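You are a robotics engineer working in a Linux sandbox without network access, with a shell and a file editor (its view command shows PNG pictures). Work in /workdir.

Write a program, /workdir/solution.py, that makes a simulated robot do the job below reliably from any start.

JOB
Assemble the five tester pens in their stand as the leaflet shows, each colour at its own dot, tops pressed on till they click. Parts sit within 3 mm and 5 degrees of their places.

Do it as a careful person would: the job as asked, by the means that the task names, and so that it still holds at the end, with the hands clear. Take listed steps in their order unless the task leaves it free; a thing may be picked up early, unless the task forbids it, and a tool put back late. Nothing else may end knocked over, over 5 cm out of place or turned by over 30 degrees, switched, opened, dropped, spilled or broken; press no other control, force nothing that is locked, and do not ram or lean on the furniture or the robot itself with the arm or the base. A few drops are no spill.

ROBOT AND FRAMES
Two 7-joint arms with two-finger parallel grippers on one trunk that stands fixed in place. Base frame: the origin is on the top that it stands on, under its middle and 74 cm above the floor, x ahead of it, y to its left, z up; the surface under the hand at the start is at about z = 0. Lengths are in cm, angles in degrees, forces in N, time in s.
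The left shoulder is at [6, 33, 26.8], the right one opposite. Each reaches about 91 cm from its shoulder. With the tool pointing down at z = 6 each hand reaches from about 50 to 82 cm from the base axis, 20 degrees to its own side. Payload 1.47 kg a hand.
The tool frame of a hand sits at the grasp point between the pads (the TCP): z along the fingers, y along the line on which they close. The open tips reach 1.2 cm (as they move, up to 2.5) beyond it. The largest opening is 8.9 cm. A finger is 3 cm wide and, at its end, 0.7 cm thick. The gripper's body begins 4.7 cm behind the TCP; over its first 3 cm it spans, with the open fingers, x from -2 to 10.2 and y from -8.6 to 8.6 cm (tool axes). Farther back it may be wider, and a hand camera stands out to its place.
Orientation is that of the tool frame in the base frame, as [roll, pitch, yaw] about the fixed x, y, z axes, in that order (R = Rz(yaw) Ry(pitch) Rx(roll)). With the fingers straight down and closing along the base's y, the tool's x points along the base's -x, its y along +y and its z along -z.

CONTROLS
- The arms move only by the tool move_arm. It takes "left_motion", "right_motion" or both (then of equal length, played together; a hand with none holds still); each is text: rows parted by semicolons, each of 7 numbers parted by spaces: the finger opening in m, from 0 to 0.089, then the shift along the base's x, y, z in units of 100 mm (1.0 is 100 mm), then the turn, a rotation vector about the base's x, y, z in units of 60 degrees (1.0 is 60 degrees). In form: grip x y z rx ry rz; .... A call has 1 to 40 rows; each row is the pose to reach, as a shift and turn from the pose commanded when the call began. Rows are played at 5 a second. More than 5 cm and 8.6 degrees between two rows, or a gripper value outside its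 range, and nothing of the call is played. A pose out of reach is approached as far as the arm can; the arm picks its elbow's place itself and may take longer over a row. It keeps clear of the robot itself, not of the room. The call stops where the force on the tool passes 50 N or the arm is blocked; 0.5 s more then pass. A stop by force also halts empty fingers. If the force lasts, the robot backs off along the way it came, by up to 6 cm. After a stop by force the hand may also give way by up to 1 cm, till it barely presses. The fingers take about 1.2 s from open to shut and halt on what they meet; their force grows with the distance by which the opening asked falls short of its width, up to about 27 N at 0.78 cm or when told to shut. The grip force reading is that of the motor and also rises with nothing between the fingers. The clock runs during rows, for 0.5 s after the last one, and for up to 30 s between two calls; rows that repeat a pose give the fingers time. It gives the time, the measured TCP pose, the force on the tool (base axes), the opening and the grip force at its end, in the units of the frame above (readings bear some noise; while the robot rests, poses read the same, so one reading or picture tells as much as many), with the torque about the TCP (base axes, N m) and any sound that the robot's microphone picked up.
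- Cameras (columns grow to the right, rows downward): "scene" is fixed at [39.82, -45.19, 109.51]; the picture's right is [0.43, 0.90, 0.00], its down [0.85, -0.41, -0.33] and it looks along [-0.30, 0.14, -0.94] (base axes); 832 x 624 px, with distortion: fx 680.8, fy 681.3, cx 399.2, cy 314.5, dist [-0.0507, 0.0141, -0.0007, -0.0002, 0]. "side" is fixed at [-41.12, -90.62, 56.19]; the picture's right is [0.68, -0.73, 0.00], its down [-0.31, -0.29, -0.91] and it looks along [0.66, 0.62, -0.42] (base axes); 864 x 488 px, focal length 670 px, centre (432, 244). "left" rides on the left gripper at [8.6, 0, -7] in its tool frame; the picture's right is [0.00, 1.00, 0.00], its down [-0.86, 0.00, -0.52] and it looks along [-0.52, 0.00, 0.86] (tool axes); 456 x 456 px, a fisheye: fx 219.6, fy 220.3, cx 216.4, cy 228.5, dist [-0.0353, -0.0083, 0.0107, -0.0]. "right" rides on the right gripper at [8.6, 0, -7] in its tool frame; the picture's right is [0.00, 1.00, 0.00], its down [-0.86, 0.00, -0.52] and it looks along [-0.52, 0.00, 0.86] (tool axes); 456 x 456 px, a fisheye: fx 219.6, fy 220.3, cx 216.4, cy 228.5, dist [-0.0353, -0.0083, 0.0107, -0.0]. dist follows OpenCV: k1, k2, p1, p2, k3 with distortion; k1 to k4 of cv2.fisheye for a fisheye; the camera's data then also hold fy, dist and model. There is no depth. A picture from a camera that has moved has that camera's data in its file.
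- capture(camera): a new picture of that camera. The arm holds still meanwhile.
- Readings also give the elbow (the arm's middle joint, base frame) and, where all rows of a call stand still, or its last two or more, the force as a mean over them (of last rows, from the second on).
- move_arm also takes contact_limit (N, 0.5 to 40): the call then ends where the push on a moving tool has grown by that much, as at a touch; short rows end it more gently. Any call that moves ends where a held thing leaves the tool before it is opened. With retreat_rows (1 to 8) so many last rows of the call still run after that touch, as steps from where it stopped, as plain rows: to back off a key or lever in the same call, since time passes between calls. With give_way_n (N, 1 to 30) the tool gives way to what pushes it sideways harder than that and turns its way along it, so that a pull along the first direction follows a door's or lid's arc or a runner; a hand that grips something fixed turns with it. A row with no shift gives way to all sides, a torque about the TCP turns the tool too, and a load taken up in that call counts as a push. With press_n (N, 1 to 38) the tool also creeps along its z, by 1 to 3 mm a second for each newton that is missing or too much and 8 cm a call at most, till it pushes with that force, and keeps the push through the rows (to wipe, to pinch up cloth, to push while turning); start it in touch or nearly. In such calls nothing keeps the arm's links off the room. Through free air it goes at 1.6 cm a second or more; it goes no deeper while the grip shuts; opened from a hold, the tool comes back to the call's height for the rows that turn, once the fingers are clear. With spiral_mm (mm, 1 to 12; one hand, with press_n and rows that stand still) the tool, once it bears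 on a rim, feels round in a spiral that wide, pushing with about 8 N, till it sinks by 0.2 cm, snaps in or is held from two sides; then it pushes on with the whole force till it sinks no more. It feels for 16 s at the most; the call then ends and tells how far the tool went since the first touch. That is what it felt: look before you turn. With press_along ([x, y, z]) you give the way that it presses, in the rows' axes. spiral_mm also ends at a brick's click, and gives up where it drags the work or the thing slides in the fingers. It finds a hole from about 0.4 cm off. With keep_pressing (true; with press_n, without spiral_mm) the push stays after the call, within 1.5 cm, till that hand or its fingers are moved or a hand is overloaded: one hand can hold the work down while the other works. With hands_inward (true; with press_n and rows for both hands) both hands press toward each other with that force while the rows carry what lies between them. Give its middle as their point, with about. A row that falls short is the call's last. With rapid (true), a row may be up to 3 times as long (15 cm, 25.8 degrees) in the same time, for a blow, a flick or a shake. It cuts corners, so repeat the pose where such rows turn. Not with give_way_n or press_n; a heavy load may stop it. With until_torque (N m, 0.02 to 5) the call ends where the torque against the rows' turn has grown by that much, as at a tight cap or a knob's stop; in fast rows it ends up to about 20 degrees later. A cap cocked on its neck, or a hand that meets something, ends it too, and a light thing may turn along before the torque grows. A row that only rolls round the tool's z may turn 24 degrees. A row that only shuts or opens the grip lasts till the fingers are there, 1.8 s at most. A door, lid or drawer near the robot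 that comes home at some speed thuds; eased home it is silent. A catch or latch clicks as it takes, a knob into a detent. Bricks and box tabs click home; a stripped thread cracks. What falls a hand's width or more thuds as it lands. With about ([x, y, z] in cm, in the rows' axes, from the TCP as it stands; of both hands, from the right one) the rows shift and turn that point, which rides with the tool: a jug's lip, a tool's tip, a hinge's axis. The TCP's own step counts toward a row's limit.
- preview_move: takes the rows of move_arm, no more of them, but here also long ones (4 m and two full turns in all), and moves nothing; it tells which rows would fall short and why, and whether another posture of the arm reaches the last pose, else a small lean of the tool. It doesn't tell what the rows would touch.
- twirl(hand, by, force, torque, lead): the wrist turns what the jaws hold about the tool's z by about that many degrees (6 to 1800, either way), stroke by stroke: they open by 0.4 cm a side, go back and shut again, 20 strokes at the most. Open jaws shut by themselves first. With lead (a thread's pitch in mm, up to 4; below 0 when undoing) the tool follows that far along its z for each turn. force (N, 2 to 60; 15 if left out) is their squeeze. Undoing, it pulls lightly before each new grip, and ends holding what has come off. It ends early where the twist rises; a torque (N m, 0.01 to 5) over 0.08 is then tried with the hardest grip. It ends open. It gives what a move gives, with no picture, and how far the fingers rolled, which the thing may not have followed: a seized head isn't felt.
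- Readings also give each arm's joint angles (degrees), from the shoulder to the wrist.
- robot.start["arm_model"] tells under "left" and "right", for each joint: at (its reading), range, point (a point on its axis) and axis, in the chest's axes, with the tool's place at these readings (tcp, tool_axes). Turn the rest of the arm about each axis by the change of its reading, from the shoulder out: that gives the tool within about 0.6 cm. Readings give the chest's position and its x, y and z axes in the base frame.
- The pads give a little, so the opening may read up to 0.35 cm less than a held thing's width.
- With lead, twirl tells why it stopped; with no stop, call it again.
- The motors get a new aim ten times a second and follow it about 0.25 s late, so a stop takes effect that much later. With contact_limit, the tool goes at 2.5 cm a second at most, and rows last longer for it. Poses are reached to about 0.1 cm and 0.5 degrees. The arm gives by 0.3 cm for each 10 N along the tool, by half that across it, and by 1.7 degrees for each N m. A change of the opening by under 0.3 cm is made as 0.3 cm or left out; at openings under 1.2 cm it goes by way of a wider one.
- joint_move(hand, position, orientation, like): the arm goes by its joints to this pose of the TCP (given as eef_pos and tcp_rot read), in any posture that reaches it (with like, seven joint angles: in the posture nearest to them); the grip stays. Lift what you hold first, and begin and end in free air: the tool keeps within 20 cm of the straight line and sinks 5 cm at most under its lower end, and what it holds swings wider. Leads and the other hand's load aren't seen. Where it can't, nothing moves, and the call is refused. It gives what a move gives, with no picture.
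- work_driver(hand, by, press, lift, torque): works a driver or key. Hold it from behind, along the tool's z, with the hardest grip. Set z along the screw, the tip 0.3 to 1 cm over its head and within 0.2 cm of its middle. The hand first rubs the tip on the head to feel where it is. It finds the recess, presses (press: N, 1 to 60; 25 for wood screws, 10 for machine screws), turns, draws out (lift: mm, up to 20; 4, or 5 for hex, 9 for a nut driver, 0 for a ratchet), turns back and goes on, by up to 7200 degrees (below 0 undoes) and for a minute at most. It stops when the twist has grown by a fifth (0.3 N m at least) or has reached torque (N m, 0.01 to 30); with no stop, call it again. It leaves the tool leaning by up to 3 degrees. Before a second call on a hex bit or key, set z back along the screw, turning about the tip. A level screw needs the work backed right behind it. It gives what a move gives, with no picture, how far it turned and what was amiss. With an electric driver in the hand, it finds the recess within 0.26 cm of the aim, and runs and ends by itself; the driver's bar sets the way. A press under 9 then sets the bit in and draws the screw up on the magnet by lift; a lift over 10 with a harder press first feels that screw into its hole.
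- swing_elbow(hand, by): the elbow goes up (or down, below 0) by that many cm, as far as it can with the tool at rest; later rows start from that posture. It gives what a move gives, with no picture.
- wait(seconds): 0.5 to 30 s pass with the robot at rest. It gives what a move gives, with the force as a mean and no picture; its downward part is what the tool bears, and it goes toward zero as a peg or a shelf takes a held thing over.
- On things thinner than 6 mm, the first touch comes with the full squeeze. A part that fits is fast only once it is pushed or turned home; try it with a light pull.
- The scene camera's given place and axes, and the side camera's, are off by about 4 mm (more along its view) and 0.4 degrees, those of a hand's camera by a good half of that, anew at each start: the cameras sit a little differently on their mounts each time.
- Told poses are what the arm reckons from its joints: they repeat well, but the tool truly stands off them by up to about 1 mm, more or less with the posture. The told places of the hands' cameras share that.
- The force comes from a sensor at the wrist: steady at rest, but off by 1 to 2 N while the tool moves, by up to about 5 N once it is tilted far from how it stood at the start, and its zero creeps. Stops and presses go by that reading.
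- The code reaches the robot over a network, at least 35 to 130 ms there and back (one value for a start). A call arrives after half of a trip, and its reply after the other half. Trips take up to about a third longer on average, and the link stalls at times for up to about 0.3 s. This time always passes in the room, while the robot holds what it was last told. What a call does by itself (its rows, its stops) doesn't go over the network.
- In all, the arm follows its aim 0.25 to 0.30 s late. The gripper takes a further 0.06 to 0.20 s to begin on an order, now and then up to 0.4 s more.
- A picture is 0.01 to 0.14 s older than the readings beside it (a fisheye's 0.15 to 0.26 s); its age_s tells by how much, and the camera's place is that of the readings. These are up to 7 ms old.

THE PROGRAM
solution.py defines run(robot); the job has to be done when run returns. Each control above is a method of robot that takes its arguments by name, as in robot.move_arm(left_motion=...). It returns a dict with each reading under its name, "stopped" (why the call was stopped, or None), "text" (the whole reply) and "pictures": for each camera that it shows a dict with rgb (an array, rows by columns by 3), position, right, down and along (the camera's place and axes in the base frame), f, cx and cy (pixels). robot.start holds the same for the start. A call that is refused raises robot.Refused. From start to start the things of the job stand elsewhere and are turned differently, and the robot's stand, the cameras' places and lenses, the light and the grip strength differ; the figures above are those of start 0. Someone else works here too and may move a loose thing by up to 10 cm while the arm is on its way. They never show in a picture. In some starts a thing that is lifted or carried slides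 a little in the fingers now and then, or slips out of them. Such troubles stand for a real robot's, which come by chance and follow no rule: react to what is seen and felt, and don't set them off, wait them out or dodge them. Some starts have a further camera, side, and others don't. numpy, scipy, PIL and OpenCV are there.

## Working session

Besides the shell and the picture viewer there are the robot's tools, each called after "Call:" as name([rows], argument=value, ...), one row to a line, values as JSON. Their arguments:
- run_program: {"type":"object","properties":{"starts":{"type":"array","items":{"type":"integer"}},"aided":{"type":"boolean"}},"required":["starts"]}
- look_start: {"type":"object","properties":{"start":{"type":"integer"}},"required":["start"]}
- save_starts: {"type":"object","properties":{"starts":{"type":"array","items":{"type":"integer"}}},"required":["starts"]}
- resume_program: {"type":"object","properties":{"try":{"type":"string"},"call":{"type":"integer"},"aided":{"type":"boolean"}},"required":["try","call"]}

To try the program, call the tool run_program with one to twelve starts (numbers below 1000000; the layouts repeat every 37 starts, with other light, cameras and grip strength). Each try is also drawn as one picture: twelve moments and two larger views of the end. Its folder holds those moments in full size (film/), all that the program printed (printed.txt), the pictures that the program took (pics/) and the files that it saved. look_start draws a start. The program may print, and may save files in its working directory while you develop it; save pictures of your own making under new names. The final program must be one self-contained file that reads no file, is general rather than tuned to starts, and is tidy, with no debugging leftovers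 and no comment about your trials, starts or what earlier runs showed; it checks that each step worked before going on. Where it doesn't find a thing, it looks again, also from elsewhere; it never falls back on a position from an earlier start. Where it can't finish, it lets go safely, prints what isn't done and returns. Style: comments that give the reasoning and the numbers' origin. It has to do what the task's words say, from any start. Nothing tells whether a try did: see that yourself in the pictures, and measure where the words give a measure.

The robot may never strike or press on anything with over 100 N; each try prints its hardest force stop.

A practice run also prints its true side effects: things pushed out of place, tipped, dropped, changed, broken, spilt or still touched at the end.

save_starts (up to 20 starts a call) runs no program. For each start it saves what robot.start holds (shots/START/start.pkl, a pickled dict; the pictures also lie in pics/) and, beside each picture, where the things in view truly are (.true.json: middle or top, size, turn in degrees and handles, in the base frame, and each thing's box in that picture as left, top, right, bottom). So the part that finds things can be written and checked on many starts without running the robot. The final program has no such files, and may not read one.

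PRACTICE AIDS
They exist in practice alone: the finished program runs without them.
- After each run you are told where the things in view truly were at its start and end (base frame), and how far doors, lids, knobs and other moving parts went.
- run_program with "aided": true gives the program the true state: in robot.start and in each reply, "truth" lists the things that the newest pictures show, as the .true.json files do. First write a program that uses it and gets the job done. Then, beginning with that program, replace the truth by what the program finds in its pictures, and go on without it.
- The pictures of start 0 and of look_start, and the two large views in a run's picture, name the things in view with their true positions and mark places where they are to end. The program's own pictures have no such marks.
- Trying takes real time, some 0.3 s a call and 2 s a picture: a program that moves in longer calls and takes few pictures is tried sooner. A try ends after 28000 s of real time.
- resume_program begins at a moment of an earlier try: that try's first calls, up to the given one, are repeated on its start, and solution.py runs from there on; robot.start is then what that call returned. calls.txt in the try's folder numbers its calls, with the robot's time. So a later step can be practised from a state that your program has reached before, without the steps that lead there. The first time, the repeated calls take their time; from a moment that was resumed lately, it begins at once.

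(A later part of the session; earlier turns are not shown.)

```bash
cd /workdir && cat src/70_bench.py; ls runs/090_start661 | head -40; tail -30 runs/090_start661/printed.txt
```

```text
# ---------------------------------------------------------------- knowing where things are

# Until the kit is found the arms keep high, and within the room that they start in.
UNSEEN_ROOM = [Surroundings(), wall([1, 0, 0], 55), wall([0, 1, 0], 62)]
# Places along the board over which the right and the left hand look.
BOARD_ENDS = (-17, -27, -38), (21, 31)
PARTS = list(itertools.product(SHAPES, COLOURS))


def pen(colour):
    return [(kind, colour) for kind in SHAPES]


class Bench:
    """The kit and the parts as last seen, and the looking that keeps them up to date. Parts go by (kind, colour).
    `unsure` are those to look at closely before reaching for them, `upright` the pens that were stood straight,
    and `doubtful` says that the whole board needs another look."""

    def __init__(self, robot):
        readings = dict(robot.start)
        self.hands = left, right = [Hand(robot, side, readings) for side in ('left', 'right')]
        left.other, right.other = right, left
        self.kit, self.room, self.stand_on_board, self.doubtful = None, UNSEEN_ROOM, None, False
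        self.board_home, self.parts, self.last_seen, self.setbacks = None, {}, {}, collections.Counter()
        self.fitted, self.unsure, self.upright = set(), set(), set()

    def things(self, *but):
        """What stands on the board and the table, without the given parts."""
        return self.kit.walls + [solid for key, part in self.parts.items() if key not in but for solid in part.solids()]

    def unseen_refills(self):
        """Refills stand 11 cm high. While one is not accounted for, each slot that seems empty may hold it."""
        known = [part.centre for part in [*self.parts.values(), *(hand.load for hand in self.hands if hand.held)]
                 if part.kind == 'refill']
        slots = self.kit.slots('refill', None) if len(known) < len(COLOURS) else []
        return [solid for slot in slots if all(np.linalg.norm(slot.centre - centre) > 2 for centre in known)
                for solid in slot.solids()]

    def obstacles(self, *but):
        if not self.kit:
            return self.room
        return self.room + [self.kit.table, self.kit.plate] + self.things(*but) + self.unseen_refills()

    def around(self, part, *but):
        """The obstacles for fingers at this part. What it lies on counts as 0.35 cm lower, as that height is well
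        known and the fingertips have to come close to it."""
        floor = 0 if part.upright else part.centre[2] - part.radius + 0.2
        return [Box(solid.centre - 0.35 * UP, solid.axes, 2 * solid.half)
                if isinstance(solid, Box) and solid.centre[2] + solid.half[2] < floor else solid
                for solid in self.obstacles(*but)]

    def loose_near(self, point, reach):
        return [key for key, part in self.parts.items()
                if self.kit.loose(part) and np.linalg.norm((part.centre - point)[:2]) < reach]

    def go(self, hand, q):
        """One arm works at a time, while the other rests."""
        if not hand.other.parked:
            hand.other.travel(Hand.REST, self.obstacles())
        hand.travel(q, self.obstacles())

    def look_at(self, points, distance, direction=-UP, hands=None, unlike=()):
        """A view of the points along about that direction, if possible with the hand that is at work and with the
        tool turned unlike the given orientations. They show clear of the fingers, above the picture's middle."""
        points, sight = np.atleast_2d(points), tool_axes([-0.3, 0, 0.95], [1, 0, 0])
        swerves = [np.zeros(3)], [0.35 * heading(a) for a in range(0, 360, 90)]
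        for hand, swerve in itertools.product(hands or sorted(self.hands, key=lambda hand: hand.parked), swerves):
            directions = np.repeat(unit(unit(direction) + swerve), 24, 0)
            R = np.array([tool_axes(d, heading(15 * k) + 1e-3 * UP) @ sight.T for k, d in enumerate(directions)])
            eyes = points.mean(0) - distance * directions
            q, cost = hand.postures((eyes - R @ CAMERA_PLACE)[:, None], R, hand.shape() + [0, 0, 0, 1.5],
                                    self.obstacles(), 8)
            hidden = np.array([sum(solid.hides(points, eye).sum() for solid in self.kit.walls) if self.kit else 0
                               for eye in eyes])
            novelty = np.array([min([90] + [angle_between(r, u) for u in unlike]) for r in R])
            cost = cost + np.linalg.norm(q - hand.q, axis=-1) / 150 + (hidden - novelty / 30)[:, None]
            if np.isfinite(cost.min()):
                self.go(hand, q[np.unravel_index(cost.argmin(), cost.shape)])
                return [hand.look()]
        return []

    def look_along(self, places):
        return [view for y in places for view in self.look_at(self.kit.board.at(np.array([-0.5, y, 0])), 24)]

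    def find_kit(self, hand):
        views = []
        for x, y in ((28, -14), (28, 4), (20, -26), (20, 14), (36, -6)):
            views += self.look_at(np.array([x, y, 0]), 44, hands=[hand])
            stand = len(views) > 1 and find_stand(views, [28, -5, BOARD[2] + STAND[2]], 28)
            if stand:
                hand.white = stand_white(views, stand)
                board = find_board([view.retuned(hand.mount, hand.white) for view in views], stand)
                if board:
                    self.kit, self.room = Kit(board, stand, None), room_around(board)
                    return
        raise Trouble('the stand and its board are not to be seen')

    def tune(self, hand):
        """Calibrates the hand's camera on the stand, from above and from both ends with the tool turned each time."""
        views, turns = [], []
        for direction in ([0, 0, -1], [0, 0.6, -1], [0, -0.6, -1], [0, 0, -1], [0.4, 0.3, -1], [-0.4, -0.3, -1]):
            views += self.look_at(self.kit.stand.origin + 0.1 * UP, 20, direction, [hand], turns)
            turns.append(hand.R)
            found = len(views) >= 4 and calibrate(views, self.kit.stand)
            if found:
                hand.mount, self.kit.stand = found
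                hand.white = stand_white(views, self.kit.stand)
                return [view.retuned(hand.mount, hand.white) for view in views]
        raise Trouble('the %s camera could not be calibrated' % hand.side)

    def survey(self):
        self.kit, self.room, self.parts = None, UNSEEN_ROOM, {}
        for hand in self.hands:
            if hand.position[2] < 33:
                hand.shift((33 - hand.position[2]) * UP)
        self.find_kit(self.hands[1])
        above, views, heights = [], [], []
        for hand, end in zip(self.hands[::-1], BOARD_ENDS):
            above += self.tune(hand)
            heights.append(self.kit.stand.origin[2])
            views += self.look_along(end)
        self.kit.board.origin[2] = np.mean(heights) - STAND[2]
        self.kit.order = [COLOURS[k] for k in dot_colours(above, self.kit.stand).argmax(1)]
        support, self.kit = best_board(views + above, self.kit, [self.kit.board])
        if len(set(self.kit.order)) < 5 or support < 200:
            raise Trouble('the kit does not look as the leaflet shows it')
        self.board_home, self.stand_on_board = self.kit.board.origin, self.kit.stand
        self.room = room_around(self.kit.board)
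        self.update(views, PARTS)

    def review(self):
        """Looks over the whole board again. It slides at a push of some 5 N, and takes the stand along."""
        self.find_stand_again()
        views = self.look_along(BOARD_ENDS[1][::-1] + (0,) + BOARD_ENDS[0])
        board, before = self.kit.board, self.stand_on_board
        swing = self.kit.stand.yaw - before.yaw
        origin = self.kit.stand.origin + turn(UP, swing) @ (board.origin - before.origin)
        self.kit = best_board(views, self.kit, [board, Place(origin, board.yaw + swing)])[1]
        self.update(views, [key for key in PARTS if key not in self.fitted])
        self.stand_on_board, self.doubtful = self.kit.stand, False

    def update(self, views, keys, least=FOUND):
        """Looks for these parts where they were, then in their slots, then anywhere in view. The best matches
        claim their places first, and an unsure part claims none; only a sure match may lie across parts of other
        colours. A top on end never makes a sure match. A part is forgotten when its place shows bare."""
        aside = self.unsure.union(keys) - self.fitted
        solids, found = self.things(*aside), []
        claims = [part for key, part in self.parts.items() if key not in aside]

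        def fits(guesses):
            return [settle(views, part, self.kit, solids) for part in guesses
                    if (likeness(views, part, solids) or 0) > 0.15]

        for key in keys:
            before = self.parts.get(key)
            if not views or before and likeness(views, before, solids) is None:
                continue
            if before:
                self.last_seen[key] = self.parts.pop(key).centre
            own = fits([before] if before else [])
            for guess in (lambda: self.kit.slots(*key), lambda: lying_guesses(views, *key, self.kit)):
                if not any(score > (SURELY_FOUND if self.kit.loose(part) else FOUND) for score, part in own):
                    own += fits(guess())
            found += own
        for score, part in sorted(found, key=lambda match: -match[0]):
            spine = part.at(np.linspace(0.2, 0.8, 7) * part.length)
            taken = [solid for other in claims if score < SURELY_FOUND or other.colour == part.colour
                     for solid in other.solids()]
            free = clearance(taken + ([] if part.upright else self.kit.walls), spine, 0) > 0
            if score > (FOUND if self.kit.on_end(part) else least) and free and part.key not in self.parts:
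                self.parts[part.key] = part
                claims.append(part)
                self.room[0].admit(part.centre)
                if part.kind == 'top' and self.kit.loose(part):
                    self.unsure.add(part.key)

    def search(self, key):
        """Looks where the part was last and then all along the board and the table before it, from above and from
        both sides. Short of a sure match, the best one of all views is taken. A part that was lost right over its
        own opening may have dropped into that; as a barrel or a top is checked there later, that is tried first."""
        if self.find_stand_again():
            raise Trouble('the stand has moved')
        board, views = self.kit.board, []
        near = self.last_seen.get(key, board.at(np.array(KEPT[key[0]][0]))) * [1, 1, 0]
        for lean, rows in ((0, (0, -14)), (0.5, (0,)), (-0.4, (0,))):
            spots = [board.at(np.array([x, y, 0])) for x in rows for y in range(-42, 43, 14)]
            for spot in sorted([near] + spots, key=lambda spot: np.linalg.norm(spot - near)):
                views += self.look_at(spot + 6 * lean * board.axes[:, 0], 26, lean * board.axes[:, 0] - UP)
                self.update(views[-1:], [key], SURELY_FOUND)
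                if key in self.parts:
                    return
        over_opening = np.hypot(*(near - self.kit.hole(key[1]))[:2]) < 1
        self.update(views, [key], SURELY_FOUND if over_opening and key[0] != 'refill' else FOUND)
        if key in self.parts:
            return
        if over_opening:
            self.parts[key] = self.kit.fitted(*key)
            self.fitted.add(key)
        else:
            # The board may be placed wrong. A whole search takes minutes, so it counts as three setbacks.
            self.doubtful = True
            self.setbacks[key] += 2
        raise Trouble('the %s %s is not to be seen' % key[::-1])

    def inspect(self, key):
        """Makes sure of a part's place, and after a setback also of how high it lies. Which way round a top lies
        shows reliably only from about 18 cm."""
        for _ in range(3):
            if key not in self.parts:
                self.search(key)
                if self.kit.on_end(self.parts[key]):
                    # It shows from few directions, and the place found is good enough to push it over.
                    break
            part = self.parts[key]
            spine = part.at(np.array([0.1, 0.5, 0.9]) * part.length)
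            distance, direction = (24, 0.4 * self.kit.board.axes[:, 1] - UP) if part.upright else (18, -UP)
            self.update(self.look_at(spine, distance, direction), [key])
            seen = self.parts.get(key)
            if seen and seen.upright == part.upright and np.linalg.norm(seen.centre - part.centre) < 3:
                if self.setbacks[key] >= 1 and not seen.upright:
                    self.inspect_height(key)
                break
        else:
            raise Trouble('the %s %s does not show plainly' % key[::-1])
        self.unsure.discard(key)

    def inspect_height(self, key):
        part = self.parts[key]
        spine, aside = part.at(np.array([0.1, 0.5, 0.9]) * part.length), unit(np.cross(UP, part.axis))
        views = self.look_at(spine, 20, 0.5 * aside - UP) + self.look_at(spine, 20, -0.5 * aside - UP)
        if len(views) == 2:
            self.parts[key] = propped(views, part, self.things(key))

    def glance(self, hand, part):
        """The part's exact place as seen from just above it, where the arm's own errors cancel out; None if the
        picture says that it is gone. A thin or standing part scores low from so near."""
        views, solids = [hand.look()], self.things(part.key)
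        seen = fit_part(views, part, solids, (0.12, 0.12, 0, 0, 0, 0) if part.upright else (0.2, 0.2, 0, 0, 0, 3))
        score = likeness(views, seen, solids)
        if score is None:
            return part
        there = score > (0.18 if part.upright or part.kind == 'refill' else 0.42)
        return seen if there and np.linalg.norm(seen.centre - part.centre) < 0.6 else None

    def pen_views(self):
        """Views of the pens from the dots' side and from both ends. Each is set right by the stand that it shows,
        which takes out the arm's own errors."""
        views, known = [], self.kit.stand
        for direction in ([0.7, 0, -1], [0.2, -0.45, -1], [0.2, 0.45, -1]):
            for view in self.look_at(known.origin + 5 * UP, 21, known.axes @ direction):
                stand = self.stand_in(view)
                if self.unmoved(stand):
                    swing = known.axes @ stand.axes.T
                    view.place, view.axes = known.origin + swing @ (view.place - stand.origin), swing @ view.axes
                    views.append(view)
        return views

    def off_seat(self, key, views):
        """How far a fitted part shows off its seat, or None where it doesn't show there."""
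        seat, solids = self.kit.fitted(*key), self.things(*pen(key[1]))
        fits = [fit_part(views, seat.placed(seat.tip + rise * UP, UP), solids, (0.3, 0.3, 0.3, 0, 0, 0))
                for rise in (0, 1.2, 2.4)]
        scores = [likeness(views, fit, solids) or 0 for fit in fits]
        return fits[np.argmax(scores)].tip - seat.tip if max(scores) > 0.4 else None

    def stand_in(self, view):
        solids = self.things()[1:] + [solid for hand in self.hands if hand.held for solid in hand.load.solids()]
        return locate_stand(view, self.kit, self.kit.stand, solids)

    def unmoved(self, stand):
        """Places found by one arm differ by up to 0.25 cm from posture to posture."""
        return stand and np.linalg.norm(stand.at(HOLES) - self.kit.stand.at(HOLES), axis=1).max() < 0.35

    def find_stand_again(self, hands=None):
        """Whether the stand has moved. Its place stays as it is if a view bears it out, else is the mean of three."""
        before, found = self.kit.stand, []
        for direction in ([0.3, 0, -1], [0.3, 0.5, -1], [0.3, -0.5, -1], [0, 0, -1], [0, 0.5, -1], [0, -0.5, -1]):
            for view in self.look_at(before.origin + 0.1 * UP, 26, before.axes @ direction, hands):
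                stand = self.stand_in(view) or locate_stand(view, self.kit, find_stand([view], before.origin, 12), ())
                if self.unmoved(stand):
                    return False
                found += [stand] if stand else []
            if len(found) == 3:
                break
        if not found:
            raise Trouble('the stand is not to be seen')
        self.kit.stand = Place(np.mean([stand.origin for stand in found], 0),
                               bearing(sum(stand.axes[:, 0] for stand in found)))
        self.parts.update({key: self.kit.fitted(*key) for key in self.fitted})
        self.doubtful, self.upright = True, set()
        return True
all.txt
calls.txt
film
film.png
log.pkl
pics
printed.txt
solution.py
state_266.pkl
state_289.pkl
state_306.pkl
state_323.pkl
state_342.pkl
state_359.pkl
state_379.pkl
state_383.pkl
state_386.pkl
state_389.pkl
state_407.pkl
state_432.pkl
state_440.pkl
state_473.pkl
state_495.pkl
state_518.pkl
state_539.pkl
state_545.pkl
state_548.pkl
state_551.pkl
state_567.pkl
state_573.pkl
state_599.pkl
state_610.pkl
state_613.pkl
state_616.pkl
state_623.pkl
state_626.pkl
state_629.pkl
state_635.pkl
state_639.pkl
state_673.pkl
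#440 push l [  5.  24.  90. -10.] [ 4.6 -0. ] f 15 c1.5 gone 4.1
  #473 review stand [22.89  5.57  5.91] 2.8 board [23.85  5.59  0.92] 2.9
#610 push l [  8.5   0.  -90.  -10. ] [ 0.32 -6.39] f 4 c1.7 gone 6.4
#623 push l [  8.5  14.  -90.  -10. ] [ 0.32 -6.39] f 4 c2.0 gone 6.4
#635 push l [  8.5  14.  -90.  -10. ] [ 0.12 -2.4 ] f 4 c2.2 gone 2.4
  #642 LOST top blue
  #642 search top blue
END missing [('top', 'blue')] n 773 cpu 94
```

```bash
cd /workdir && tail -90 runs/090_start661/all.txt; cat dbg.py | head -120; cat t100.py; ls runs/090_start661/pics | tail -40
```

```text
  #634 move l [25.37, -35.25, 3.78] F [-0.9, 0.5, -0.2] w 8.51 [] push f [66.2, 51.1, 12.8, 79.0, -27.7, 37.5, 97.2]
  #635 move l [25.4, -35.26, 11.83] F [-1.0, 0.7, -0.4] w 8.51 [] reach push [65.3, 43.9, 14.9, 77.9, -24.6, 45.6, 94.0]
  #636 join l [26.27, -30.79, 10.09] F [-0.7, 0.6, -0.4] w 8.51 [] <genexpr> travel [50.0, 39.8, 27.5, 91.8, -27.0, 38.9, 46.5]
  #637 join l [25.06, -26.63, 10.28] F [-0.8, 0.5, -0.5] w 8.51 [] <genexpr> travel [33.6, 36.3, 41.8, 105.0, -30.8, 33.1, 0.1]
  #640 join l [25.09, -27.86, 10.31] F [-0.7, 0.8, 0.1] w 8.51 [] <genexpr> travel [42.0, 35.1, 34.3, 102.5, -32.2, 33.5, 18.2]
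  #643 join l [29.82, -8.51, 21.51] F [-0.6, 0.5, -0.4] w 8.51 [] <genexpr> travel [51.5, -4.5, 14.1, 127.9, -19.8, 47.4, -35.4]
  #644 join l [23.02, 8.46, 23.54] F [-0.6, 0.4, 0.0] w 8.51 [] <genexpr> travel [70.5, -43.4, -15.1, 152.9, -8.6, 61.9, -87.9]
  #647 join l [27.21, -9.2, 25.23] F [-0.8, 0.9, -0.5] w 8.51 [] <genexpr> travel [71.2, -8.8, -9.4, 125.9, 4.3, 51.2, -60.0]
  #648 join l [26.65, -27.64, 16.7] F [-0.5, 0.6, -0.3] w 8.51 [] <genexpr> travel [76.8, 25.4, -8.2, 98.8, 14.6, 40.6, -29.9]
  #651 join l [27.56, -30.5, 17.64] F [-0.6, 0.8, 0.0] w 8.51 [] <genexpr> travel [70.8, 31.8, -3.0, 86.4, 16.2, 48.8, -46.1]
  #654 join l [49.23, -7.45, 53.38] F [-1.0, 0.2, -0.5] w 8.51 [] <genexpr> travel [45.3, -6.5, -3.6, 95.7, 7.9, 44.3, -22.9]
  #655 join l [39.34, 24.02, 78.2] F [-0.9, 0.1, -0.5] w 8.51 [] <genexpr> travel [14.8, -44.9, 0.1, 105.1, 0.2, 39.8, 0.0]
  #656 join r [50.37, -40.19, 53.6] F [0.5, -0.3, -0.4] w 8.88 [] <genexpr> travel [6.6, -39.9, -11.5, 129.3, -16.4, 32.5, 49.3]
  #657 join r [45.15, -49.52, 27.19] F [0.6, -0.2, 0.2] w 8.88 [] <genexpr> travel [1.7, -35.5, -25.6, 153.5, -37.4, 25.4, 102.3]
  #658 join r [42.3, -49.59, 21.65] F [0.9, -0.3, -0.3] w 8.88 [] <genexpr> travel [0.9, -34.3, -28.4, 158.7, -42.0, 25.0, 113.5]
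  #659 join r [40.31, -49.24, 18.32] F [0.5, -0.2, 0.2] w 8.88 [] <genexpr> travel [-3.3, -32.5, -25.7, 162.2, -40.2, 23.8, 116.9]
  #660 join r [34.52, -45.16, 9.93] F [0.7, -0.5, -0.3] w 8.88 [] <genexpr> travel [-0.6, -27.9, -23.5, 169.0, -47.0, 29.0, 138.4]
  #663 join r [35.2, -45.76, 11.52] F [0.5, -0.7, -0.1] w 8.88 [] <genexpr> travel [-1.3, -30.0, -22.5, 167.9, -45.8, 30.6, 129.2]
  #664 join r [36.13, -47.5, 14.7] F [0.4, -0.3, -0.4] w 8.88 [] <genexpr> travel [2.4, -34.9, -27.7, 164.7, -45.5, 35.9, 104.0]
  #665 join r [33.51, -49.44, 14.28] F [0.6, -0.3, -0.4] w 8.88 [] <genexpr> travel [16.4, -40.3, -47.2, 158.6, -42.9, 50.7, 36.7]
  #666 join r [31.87, -48.21, 12.5] F [0.8, -0.2, 0.0] w 8.88 [] <genexpr> travel [17.9, -40.9, -48.9, 160.7, -44.0, 52.6, 34.4]
  #669 join r [34.15, -49.75, 14.31] F [0.4, -0.2, -0.3] w 8.88 [] <genexpr> travel [27.4, -46.1, -56.7, 155.8, -50.6, 57.0, -18.8]
  #670 join r [36.22, -51.38, 14.36] F [0.3, -0.2, -0.1] w 8.88 [] <genexpr> travel [38.1, -51.7, -65.8, 150.7, -58.2, 61.9, -71.2]
  #671 join r [35.46, -51.0, 13.02] F [0.6, -0.4, -0.2] w 8.88 [] <genexpr> travel [43.0, -52.3, -67.5, 150.8, -62.3, 67.3, -102.5]
  #674 move r [35.46, -50.99, 13.03] F [0.6, -0.1, -0.2] w 2.05 [] set_opening visit [43.0, -52.3, -67.5, 150.8, -62.2, 67.3, -102.6]
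  #675 join r [33.43, -42.91, 16.2] F [0.5, -0.4, 0.0] w 2.05 [] <genexpr> travel [47.1, -53.0, -55.2, 151.6, -47.7, 77.6, -143.0]
  #676 join r [24.62, -32.68, 11.81] F [0.3, -0.6, -0.1] w 2.05 [] <genexpr> travel [62.4, -58.2, -56.0, 161.9, -41.2, 85.5, -155.3]
  #679 move r [24.63, -32.87, 5.87] F [0.5, -0.5, 0.1] w 2.05 [] reach lower [65.7, -50.1, -69.0, 165.3, -50.1, 72.9, -155.1]
  #680 move r [24.7, -32.88, 4.05] F [0.4, -0.5, 0.9] w 2.05 ['stopped in row 7 (right hand): the force on the tool changed by as much as was asked; the commanded pose now l'] lower take [68.8, -47.7, -74.7, 165.6, -53.5, 69.0, -154.0]
  #681 move r [24.7, -32.88, 4.04] F [0.4, -0.4, -0.1] w 1.24 [] set_opening take [68.8, -47.6, -74.7, 165.6, -53.5, 69.0, -154.0]
  #682 move r [24.64, -32.88, 12.06] F [0.7, -0.4, -0.3] w 1.24 [] take f [61.9, -57.5, -55.4, 161.4, -40.4, 85.9, -156.6]
  #683 join r [21.47, -20.01, 11.46] F [0.5, -0.4, 0.1] w 1.24 [] <genexpr> travel [93.2, -54.2, -58.0, 161.1, -36.1, 76.7, -134.4]
  #684 join r [10.85, -11.25, 11.16] F [0.6, -0.6, -0.3] w 1.24 [] <genexpr> travel [125.8, -52.6, -61.6, 160.8, -32.8, 68.7, -110.9]
  #685 move r [10.94, -11.27, 8.13] F [0.4, -0.2, 0.0] w 1.24 [] reach set_down [127.7, -48.1, -67.7, 162.7, -35.9, 61.7, -112.0]
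  #686 move r [10.87, -11.19, 8.13] F [0.5, -0.4, -0.1] w 1.24 [] aim set_down [128.0, -48.0, -67.8, 162.6, -35.8, 61.6, -111.9]
  #687 move r [10.85, -11.23, 3.15] F [0.7, -0.5, 0.6] w 1.24 ['stopped in row 18 (right hand): the force on the tool changed by as much as was asked; the commanded pose now '] set_down lay_down [136.8, -39.8, -82.1, 164.3, -41.2, 48.9, -112.5]
  #688 move r [10.85, -11.23, 3.15] F [0.5, -0.5, -0.2] w 2.23 [] set_opening let_go [136.8, -39.7, -82.1, 164.3, -41.2, 48.9, -112.5]
  #689 move r [10.8, -11.25, 11.1] F [0.4, -0.2, -0.2] w 2.23 [] let_go set_down [125.2, -51.8, -61.0, 161.0, -32.0, 68.0, -111.5]
  #690 join r [17.22, -11.09, 9.37] F [0.2, -0.2, -0.4] w 2.23 [] <genexpr> travel [112.4, -47.6, -66.7, 161.1, -33.1, 58.6, -99.6]
  #693 move r [17.25, -11.07, 9.39] F [0.2, -0.1, -0.2] w 2.23 [] set_opening visit [112.4, -47.6, -66.6, 161.1, -33.2, 58.6, -99.6]
  #694 join r [11.75, -10.86, 11.07] F [0.6, -0.4, -0.1] w 2.23 [] <genexpr> travel [131.0, -42.0, -70.9, 153.0, -20.0, 70.0, -124.8]
  #697 move r [11.78, -10.78, 4.97] F [0.6, -0.1, 0.0] w 2.23 [] reach lower [142.5, -35.4, -87.2, 155.4, -22.6, 57.2, -128.5]
  #698 move r [11.78, -10.84, 3.03] F [0.5, -0.4, -0.1] w 2.23 [] lower take [148.3, -34.3, -94.3, 155.6, -23.9, 53.1, -129.0]
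  #699 move r [11.78, -10.84, 3.04] F [0.6, -0.3, 0.2] w 1.24 [] set_opening take [148.3, -34.3, -94.3, 155.6, -23.9, 53.1, -129.0]
  #700 move r [11.74, -10.83, 11.07] F [0.5, -0.1, -0.3] w 1.24 [] take f [130.4, -41.1, -70.4, 153.1, -19.1, 69.7, -125.5]
  #701 join r [26.11, -10.63, 16.27] F [0.3, -0.3, -0.1] w 1.24 [] <genexpr> travel [112.2, -41.6, -53.8, 148.1, -39.7, 73.3, -110.3]
  #702 join r [31.04, 0.65, 20.08] F [0.7, -0.3, -0.4] w 1.24 [] <genexpr> travel [114.2, -27.2, -44.8, 148.1, -72.6, 55.8, -82.2]
  #703 join r [21.47, 12.44, 20.75] F [0.6, -0.2, -0.6] w 1.24 [] <genexpr> travel [117.7, -14.1, -36.4, 147.7, -107.0, 40.7, -53.7]
  #706 join r [19.77, 6.66, 21.94] F [0.4, -0.2, -0.5] w 1.24 [] <genexpr> travel [115.0, -28.1, -30.2, 153.0, -79.9, 48.0, 1.9]
  #707 join r [15.27, -0.0, 21.08] F [0.5, 0.0, -0.3] w 1.24 [] <genexpr> travel [118.2, -43.1, -28.7, 157.7, -55.3, 58.5, 59.6]
  #710 join r [19.66, 6.61, 21.53] F [0.4, -0.1, -0.5] w 1.24 [] <genexpr> travel [118.4, -28.8, -33.4, 153.0, -80.6, 49.1, 2.2]
  #711 join r [21.47, 12.4, 20.76] F [0.5, 0.1, -0.3] w 1.24 [] <genexpr> travel [117.1, -14.0, -35.7, 147.8, -106.7, 40.7, -53.7]
  #712 move r [21.58, 12.41, 16.36] F [0.4, 0.0, -0.3] w 1.24 [] reach fit [116.9, -5.4, -36.2, 147.4, -113.9, 38.7, -41.4]
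  #713 move r [21.58, 12.41, 16.37] F [0.4, 0.0, -0.3] w 1.24 [] aim feel [116.9, -5.4, -36.2, 147.4, -113.9, 38.7, -41.4]
  #714 move r [21.43, 12.44, 16.35] F [0.5, 0.0, -0.4] w 1.24 [] aim feel [116.9, -5.4, -36.0, 147.4, -113.6, 38.8, -41.4]
  #715 move r [21.54, 12.48, 16.37] F [0.5, -0.2, -0.4] w 1.24 [] aim feel [116.8, -5.2, -36.1, 147.2, -113.8, 38.6, -41.3]
  #716 move r [21.57, 12.49, 15.07] F [0.5, -0.2, 0.4] w 1.24 ['stopped in row 16 (right hand): the force on the tool changed by as much as was asked; the commanded pose now '] feel f [116.6, -2.4, -35.9, 146.9, -115.9, 38.2, -37.5]
  #717 move r [21.64, 12.69, 14.72] F [0.5, -2.0, 14.2] w 1.24 ['heard: snap'] press f [116.6, -1.1, -35.5, 146.8, -117.8, 38.9, -34.8]
  #718 move r [21.56, 12.5, 14.78] F [0.7, 0.4, 3.7] w 1.24 [] press f [116.3, -1.7, -35.5, 147.0, -117.1, 38.4, -36.1]
  #719 move r [21.57, 12.49, 14.78] F [0.5, 0.0, -0.3] w 2.16 [] set_opening let_go [116.3, -1.7, -35.4, 147.1, -117.2, 38.5, -35.9]
  #720 move r [21.58, 12.43, 21.59] F [0.5, -0.3, -0.6] w 2.16 [] let_go fit [113.5, -14.8, -32.5, 147.6, -105.6, 39.8, -55.2]
  #721 join r [43.94, -0.33, 36.74] F [0.2, -0.2, -0.5] w 2.16 [] <genexpr> travel [73.9, -25.4, -19.8, 140.8, -99.1, 44.0, -52.3]
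  #722 join r [52.14, -26.26, 52.79] F [0.7, -0.1, -0.5] w 2.16 [] <genexpr> travel [38.4, -37.2, -11.2, 134.1, -93.1, 49.0, -50.4]
  #723 join r [51.8, -31.38, 54.94] F [0.4, -0.3, -0.4] w 2.16 [] <genexpr> travel [37.0, -39.1, -12.8, 133.1, -94.5, 53.3, -49.2]
  #724 join r [43.02, -48.6, 28.95] F [0.4, -0.2, -0.3] w 2.16 [] <genexpr> travel [11.8, -38.1, -23.3, 147.1, -46.7, 49.8, -12.4]
  #725 join r [31.82, -50.67, 10.91] F [0.6, -0.3, -0.1] w 2.16 [] <genexpr> travel [0.3, -21.9, -35.6, 156.1, -19.3, 45.3, -19.1]
  #728 join r [31.25, -49.78, 12.5] F [0.5, -0.2, -0.3] w 2.16 [] <genexpr> travel [-2.8, -32.5, -34.8, 161.7, -23.6, 43.6, -1.7]
  #731 join r [34.07, -51.44, 13.67] F [0.7, -0.2, -0.3] w 2.16 [] <genexpr> travel [13.3, -31.8, -45.9, 155.7, -37.6, 47.0, -62.8]
  #732 join r [35.57, -51.08, 13.1] F [0.5, 0.1, -0.2] w 2.16 [] <genexpr> travel [25.7, -32.2, -54.6, 153.2, -45.1, 49.7, -114.1]
  #735 join r [34.74, -53.62, 10.96] F [0.3, 0.1, -0.3] w 2.16 [] <genexpr> travel [26.6, -23.9, -62.9, 149.6, -32.3, 45.5, -100.6]
  #738 join r [32.85, -51.35, 11.58] F [0.3, 0.2, -0.5] w 2.16 [] <genexpr> travel [20.9, -33.6, -58.1, 154.9, -37.2, 48.7, -44.3]
  #739 join r [31.24, -49.8, 12.5] F [0.7, -0.4, -0.3] w 2.16 [] <genexpr> travel [16.3, -43.6, -54.4, 159.9, -42.8, 52.2, 12.6]
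  #742 join r [32.92, -51.01, 13.28] F [0.2, -0.2, -0.3] w 2.16 [] <genexpr> travel [28.6, -46.4, -59.9, 155.1, -52.7, 59.7, -44.8]
  #743 join r [34.87, -51.64, 13.14] F [0.4, -0.2, -0.5] w 2.16 [] <genexpr> travel [39.8, -50.0, -65.9, 151.6, -61.4, 65.5, -89.4]
  #744 join r [35.63, -50.94, 12.97] F [0.3, -0.2, -0.4] w 2.16 [] <genexpr> travel [43.1, -51.0, -67.6, 150.6, -61.6, 66.4, -102.8]
  #747 join r [34.77, -53.57, 10.95] F [0.3, -0.2, -0.4] w 2.16 [] <genexpr> travel [42.1, -45.3, -75.5, 147.0, -54.3, 60.6, -84.2]
  #750 join r [33.26, -51.52, 12.63] F [0.5, -0.2, -0.3] w 2.16 [] <genexpr> travel [26.0, -41.0, -61.7, 153.9, -44.8, 53.7, -38.3]
  #751 join r [31.38, -49.79, 12.53] F [0.5, 0.0, -0.3] w 2.16 [] <genexpr> travel [10.4, -38.3, -48.0, 160.4, -36.2, 48.4, 8.0]
  #754 join r [34.0, -50.91, 14.03] F [0.6, -0.3, -0.3] w 2.16 [] <genexpr> travel [24.9, -41.3, -55.8, 154.7, -47.4, 54.9, -53.8]
  #755 join r [35.45, -51.06, 13.03] F [0.2, 0.2, -0.2] w 2.16 [] <genexpr> travel [37.3, -44.3, -64.4, 151.9, -56.7, 59.6, -106.8]
  #758 join r [45.27, -42.57, 31.26] F [0.4, -0.1, -0.4] w 2.16 [] <genexpr> travel [43.4, -43.5, -37.7, 138.3, -50.9, 66.5, -103.7]
  #759 join r [45.71, -41.18, 32.1] F [0.4, -0.5, -0.7] w 2.16 [] <genexpr> travel [44.4, -43.4, -36.7, 137.6, -50.1, 66.2, -103.7]
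  #760 join r [46.61, -36.1, 34.38] F [0.7, -0.1, -0.6] w 2.16 [] <genexpr> travel [50.4, -44.4, -34.4, 136.4, -50.0, 66.3, -101.9]
  #761 join r [21.21, 5.07, 24.0] F [0.5, -0.4, -0.5] w 2.16 [] <genexpr> travel [87.1, -16.8, -10.2, 134.4, -22.8, 58.2, -91.1]
  #764 join r [24.81, 6.45, 24.03] F [0.4, -0.5, -0.6] w 2.16 [] <genexpr> travel [80.0, 2.2, -13.8, 110.8, -3.1, 78.0, -68.6]
  #767 join r [27.92, 2.38, 32.64] F [0.3, -0.3, -0.8] w 2.16 [] <genexpr> travel [106.8, -24.9, -37.2, 121.4, -22.9, 72.8, -99.5]
  #768 join r [25.32, 4.29, 23.85] F [0.4, -0.4, -0.4] w 2.16 [] <genexpr> travel [139.2, -51.5, -65.2, 131.8, -43.8, 67.5, -129.3]
  #771 join r [40.56, -5.42, 44.24] F [0.4, -0.1, -0.4] w 2.16 [] <genexpr> travel [96.0, -48.2, -42.9, 123.1, -27.2, 57.6, -87.7]
  #772 join r [43.29, -18.97, 63.9] F [0.7, 0.1, -0.5] w 2.16 [] <genexpr> travel [55.6, -47.0, -21.4, 113.9, -13.6, 49.1, -43.7]
  #773 join r [39.26, -24.01, 78.23] F [0.5, -0.1, -0.7] w 2.16 [] <genexpr> travel [14.6, -44.9, 0.2, 105.0, 0.4, 40.1, 0.1]import pickle,time,traceback,inspect
np.set_printoptions(precision=2,suppress=True,linewidth=170)
class Spy:
    def __init__(s,r): s.r=r; s.start=r.start; s.Refused=r.Refused; s.log=[]; s.n=0; s.truth={}; s.v=False; s.last=None; s.all=[]
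    def __getattr__(s,name):
        def f(**k):
            s.n+=1
            try: L=getattr(s.r,name)(**k)
            except s.r.Refused as e:
                h=[h for h in JOB.hands if h.side==k.get('hand')]
                s.all.append('#%d REFUSED %s %s'%(s.n,np.round(k.get('like',0)),e));print('  #%d'%s.n,'REFUSED',k.get('hand'),'' if h else str(e)[:150]);raise
            if name=='capture': s.truth={t['name'].replace('pen ','').replace('bare ',''):t for t in L.get('truth',[])}
            elif name!='wait':
                h=k.get('hand') or ('left' if 'left_motion' in k else 'right')
                ex=[l for l in L['text'].split('\n') if not l.startswith(('left_','right_','chest','time','head','left joints','right joints'))]
                s.last=' '.join(map(str,['  #%d'%s.n,name[:4],h[0],L[h+'_eef_pos'],'F',L[h+'_force'],'w',L[h+'_width'],[e[:110] for e in ex]]))
                s.all.append(s.last+' '+inspect.stack()[2].function+' '+inspect.stack()[3].function+' '+str(L[h+'_joint angles']))
                if name=='joint_move' and np.abs(np.array(L[h+'_joint angles'])-k['like']).max()>25: print('  #%d other posture'%s.n,np.round(k['like']),np.round(L[h+'_joint angles']))
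                if s.v or [l for l in ex if l!='heard: snap' and 'changed by as much' not in l]: print(s.last)
            return L
        return f
def wrap(cls,name,after=None,before=None):
    old=getattr(cls,name)
    def f(self,*a,**k):
        if before: before(self,*a,**k)
        r=old(self,*a,**k)
        if after: after(self,r,*a,**k)
        return r
    setattr(cls,name,f)
def off(part):
    t=SPY.truth.get(part.name)
    return '?' if t is None else '%s tilt %d'%(np.array(t['centre'])-part.centre,t['tilt'])
def on_look(hand,view):
    tag=inspect.stack()[2].function
    SPY.log.append(dict(n=SPY.n,tag=tag,side=hand.side,picture=view.picture,position=hand.position,R=hand.R,width=hand.width,mount=hand.mount,white=hand.white,truth=SPY.truth,held=hand.held and (hand.held.key,hand.held.tip,hand.held.axis),
       parts={k:(p.tip,p.axis) for k,p in JOB.parts.items()},cur=CUR[0],order=JOB.kit and JOB.kit.order,kit=JOB.kit and (JOB.kit.board.origin.copy(),JOB.kit.board.yaw,JOB.kit.stand.origin.copy(),JOB.kit.stand.yaw)))
    if hand.held:
        t=SPY.truth.get(hand.held.name)
        if t:
            e=(np.array(t['centre'])-hand.load.centre)@hand.R
            if np.linalg.norm(e)>.33 or abs(t['tilt']-np.degrees(np.arccos(abs(hand.load.axis[2]))))>3 and abs(t['tilt']-90)>6: print('  #%d'%SPY.n,'HELD off',hand.held.name,e,'tilt',t['tilt'])
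    for k in JOB.fitted:
        p=JOB.parts[k];t=SPY.truth.get(p.name)
        if t and k[0]=='top' and not JOB.doubtful:
            bad=t['tilt']>1 or np.linalg.norm(np.array(t['centre'])-p.centre)>.33
            if bad!=(k in BAD): BAD.symmetric_difference_update([k]);print('  #%d'%SPY.n,'LEANS' if bad else 'straight',p.name,off(p))
CUR=[None];BAD=set();BEFORE={}
def on_take(job,o,**k):
    p=o.hold.part;CUR[0]=p.key;t=SPY.truth.get(p.name)
    if p.kind!='barrel' and not p.upright and (p.kind!='top' or o.effort>9 or t and np.linalg.norm(t['centre']-p.centre)>.3): print('#%d'%SPY.n,'take',*p.key,o.hand.side[0],np.array(o.hold.style),'c%.1f/%.0f'%(o.hold.cost,o.effort),'op %.1f'%o.hold.opening,off(p))
def on_glance(j,r,hand,p):
    t=SPY.truth.get(p.name)
    if r is None or t and np.linalg.norm(t['centre']-r.centre)>.3: print('  #%d GLANCE'%SPY.n,p.name,r and r.centre-p.centre,off(r or p))
def on_update(j,r,views,keys,*_):
    for k in keys:
        a,b=BEFORE.get(k),j.parts.get(k)
        if a and b is None: print('  #%d LOST'%SPY.n,*k)
        elif a and len(BEFORE)>5 and SPY.truth.get(b.name) and np.linalg.norm(SPY.truth[b.name]['centre']-b.centre)>.35: print('  #%d WRONG'%SPY.n,*k,off(b))
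def on_off(j,r,k,views):
    t=SPY.truth.get('%s %s'%k[::-1]);tr=t and np.array(t['centre'])-j.kit.fitted(*k).centre
    if (r is None or abs(r[2])>.3 or np.linalg.norm(r[:2])>.15) if k[0]=='top' else (r is not None and r[2]>.8 or len(views)<3): print('  #%d seat'%SPY.n,*k,len(views),r,'true',tr)
def on_advance(j,todo):
    dump(j,todo[0][0])
    if todo[0][0]=='top' or sum(j.setbacks.values())>=1: dump(j,str(SPY.n))
def hooks():
    wrap(Hand,'look',on_look);wrap(Job,'take',before=on_take);wrap(Job,'glance',on_glance)
    wrap(Job,'feel',lambda j,r,*a:FEEL.append('%.2f%s'%(r[0],'*' if r[1] else '')))
    wrap(Job,'insert',lambda j,r,*a:len(FEEL)>1 and print('  #%d feel'%SPY.n,CUR[0],*FEEL),lambda *a:FEEL.clear())
    wrap(Job,'press',lambda j,r,h,k,*a:k in j.clicked or print('  #%d NO SNAP'%SPY.n,CUR[0],*FEEL))
    wrap(Job,'survey',lambda j,r:len(j.parts)<15 and print('#%d'%SPY.n,'survey misses',[k for k in PARTS if k not in j.parts]))
    #wrap(Job,'find_stand_again',lambda j,r,*a:j.doubtful and print('  STAND',j.kit.stand.origin,'%.1f'%j.kit.stand.yaw,'board',j.kit.board.origin,'%.1f'%j.kit.board.yaw))
    wrap(Job,'off_seat',on_off)
    wrap(Job,'straighten',before=lambda j,k:k[0]=='top' and print('  #%d straighten'%SPY.n,*k))
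    for n in ('search','push_home'): wrap(Job,n,before=lambda j,k,n=n:print('  #%d'%SPY.n,n,*k))
    wrap(Job,'update',on_update,lambda j,*a:(BEFORE.clear(),BEFORE.update(j.parts)))
    wrap(Job,'advance',before=on_advance)
    wrap(Job,'inspect_height',lambda j,r,k:(j.parts[k] is not BEFORE.get('h')) and print('  #%d PROPPED'%SPY.n,*k,BEFORE['h'].centre,j.parts[k].centre,off(j.parts[k])),lambda j,k:BEFORE.update(h=j.parts[k]))
    wrap(Job,'push',lambda j,r,o,way,f:print('#%d'%SPY.n,'push',o.hand.side[0],np.array(o.hold.style),way[:2],'f',f,'c%.1f'%o.cost,'gone %.1f'%r))
    wrap(Job,'recover',before=lambda j:print(SPY.last[:90]))
    wrap(Job,'review',lambda j,r:print('  #%d review'%SPY.n,'stand',j.kit.stand.origin,'%.1f'%j.kit.stand.yaw,'board',j.kit.board.origin,'%.1f'%j.kit.board.yaw))
DUMPED=set()
def dump(j,tag):
    if tag in DUMPED: return
    DUMPED.add(tag)
    k=j.kit
    pickle.dump(dict(n=SPY.n,laid=j.laid_out,room=(j.room[0].zones[2].centre+39.7*j.room[0].zones[2].axes[:,0],bearing(j.room[0].zones[2].axes[:,0])),board=(k.board.origin,k.board.yaw),stand=(k.stand.origin,k.stand.yaw),order=k.order,parts={a:(p.tip,p.axis) for a,p in j.parts.items()},fitted=j.fitted,confirmed=j.confirmed,clicked=j.clicked,upright=j.upright,unsure=j.unsure,slid=j.slides,home=j.board_home,sob=(j.stand_on_board.origin,j.stand_on_board.yaw),doubtful=j.doubtful,last_seen=j.last_seen,
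      hands=[(h.mount,h.white,h.opening) for h in j.hands],start={a:SPY.start[a] for a in ('arm_model','chest position')}),open('state_%s.pkl'%tag,'wb'))
def restore(robot,path):
    global SPY,JOB
    d=pickle.load(open(path,'rb'));SPY=Spy(robot);SPY.n=d['n'];SPY.start=dict(robot.start,**d['start']);hooks();j=JOB=Job(SPY)
    j.kit=Kit(Place(*d['board']),Place(*d['stand']),d['order']);j.room=room_around(Place(*d.get('room',d['board'])));j.laid_out=d.get('laid',set());j.parts={a:Part(*a,*v) for a,v in d['parts'].items()};j.fitted=d['fitted'];j.upright=d['upright'];j.confirmed=d.get('confirmed',{k for k in j.fitted if k[0]!='top'});j.clicked=d.get('clicked',set(j.fitted));j.unsure=d.get('unsure',set(j.parts)-j.fitted);j.slides=int(d.get('slid',0));j.board_home=d.get('home',d['board'][0]);j.stand_on_board=Place(*d.get('sob',d['stand']));j.doubtful=d.get('doubtful',False);j.last_seen=d.get('last_seen',{})
    for h,(m,w,o) in zip(j.hands,d['hands']): h.mount,h.white,h.opening=m,w,o
    for p in j.parts.values(): j.room[0].admit(p.centre)
    return j
def finish(f):
    try: f()
    except Exception: print(traceback.format_exc()[-900:])
    try: JOB.leave()
    except Exception: print(traceback.format_exc()[-500:])
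    print('END missing',[k for k in PARTS if k not in JOB.confirmed],'n',SPY.n,'cpu %d'%time.process_time())
    pickle.dump(SPY.log,open('log.pkl','wb'));open('all.txt','w').write('\n'.join(SPY.all))
FEEL=[]
def run(robot):
    global SPY,JOB
    SPY=Spy(robot);hooks();JOB=Job(SPY)
    finish(JOB.work)
import sys,glob,cv2,numpy as np
run=sys.argv[1];ims=[]
for n in sys.argv[2:]:
    f=glob.glob('runs/%s/pics/%03d_*.png'%(run,int(n)))[0]
    im=cv2.imread(f);cv2.putText(im,n,(5,20),0,.7,(0,255,255),2);ims.append(im)
while len(ims)%3: ims.append(np.zeros_like(ims[0]))
cv2.imwrite('v/a.png',np.vstack([np.hstack(ims[i:i+3]) for i in range(0,len(ims),3)]))
720_right.json
720_right.png
726_right.json
726_right.png
731_right.json
731_right.png
737_right.json
737_right.png
751_right.json
751_right.png
755_right.json
755_right.png
764_right.json
764_right.png
768_right.json
768_right.png
787_right.json
787_right.png
790_right.json
790_right.png
794_right.json
794_right.png
797_right.json
797_right.png
801_right.json
801_right.png
806_right.json
806_right.png
810_right.json
810_right.png
814_right.json
814_right.png
818_right.json
818_right.png
824_right.json
824_right.png
827_right.json
827_right.png
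831_right.json
831_right.png
```

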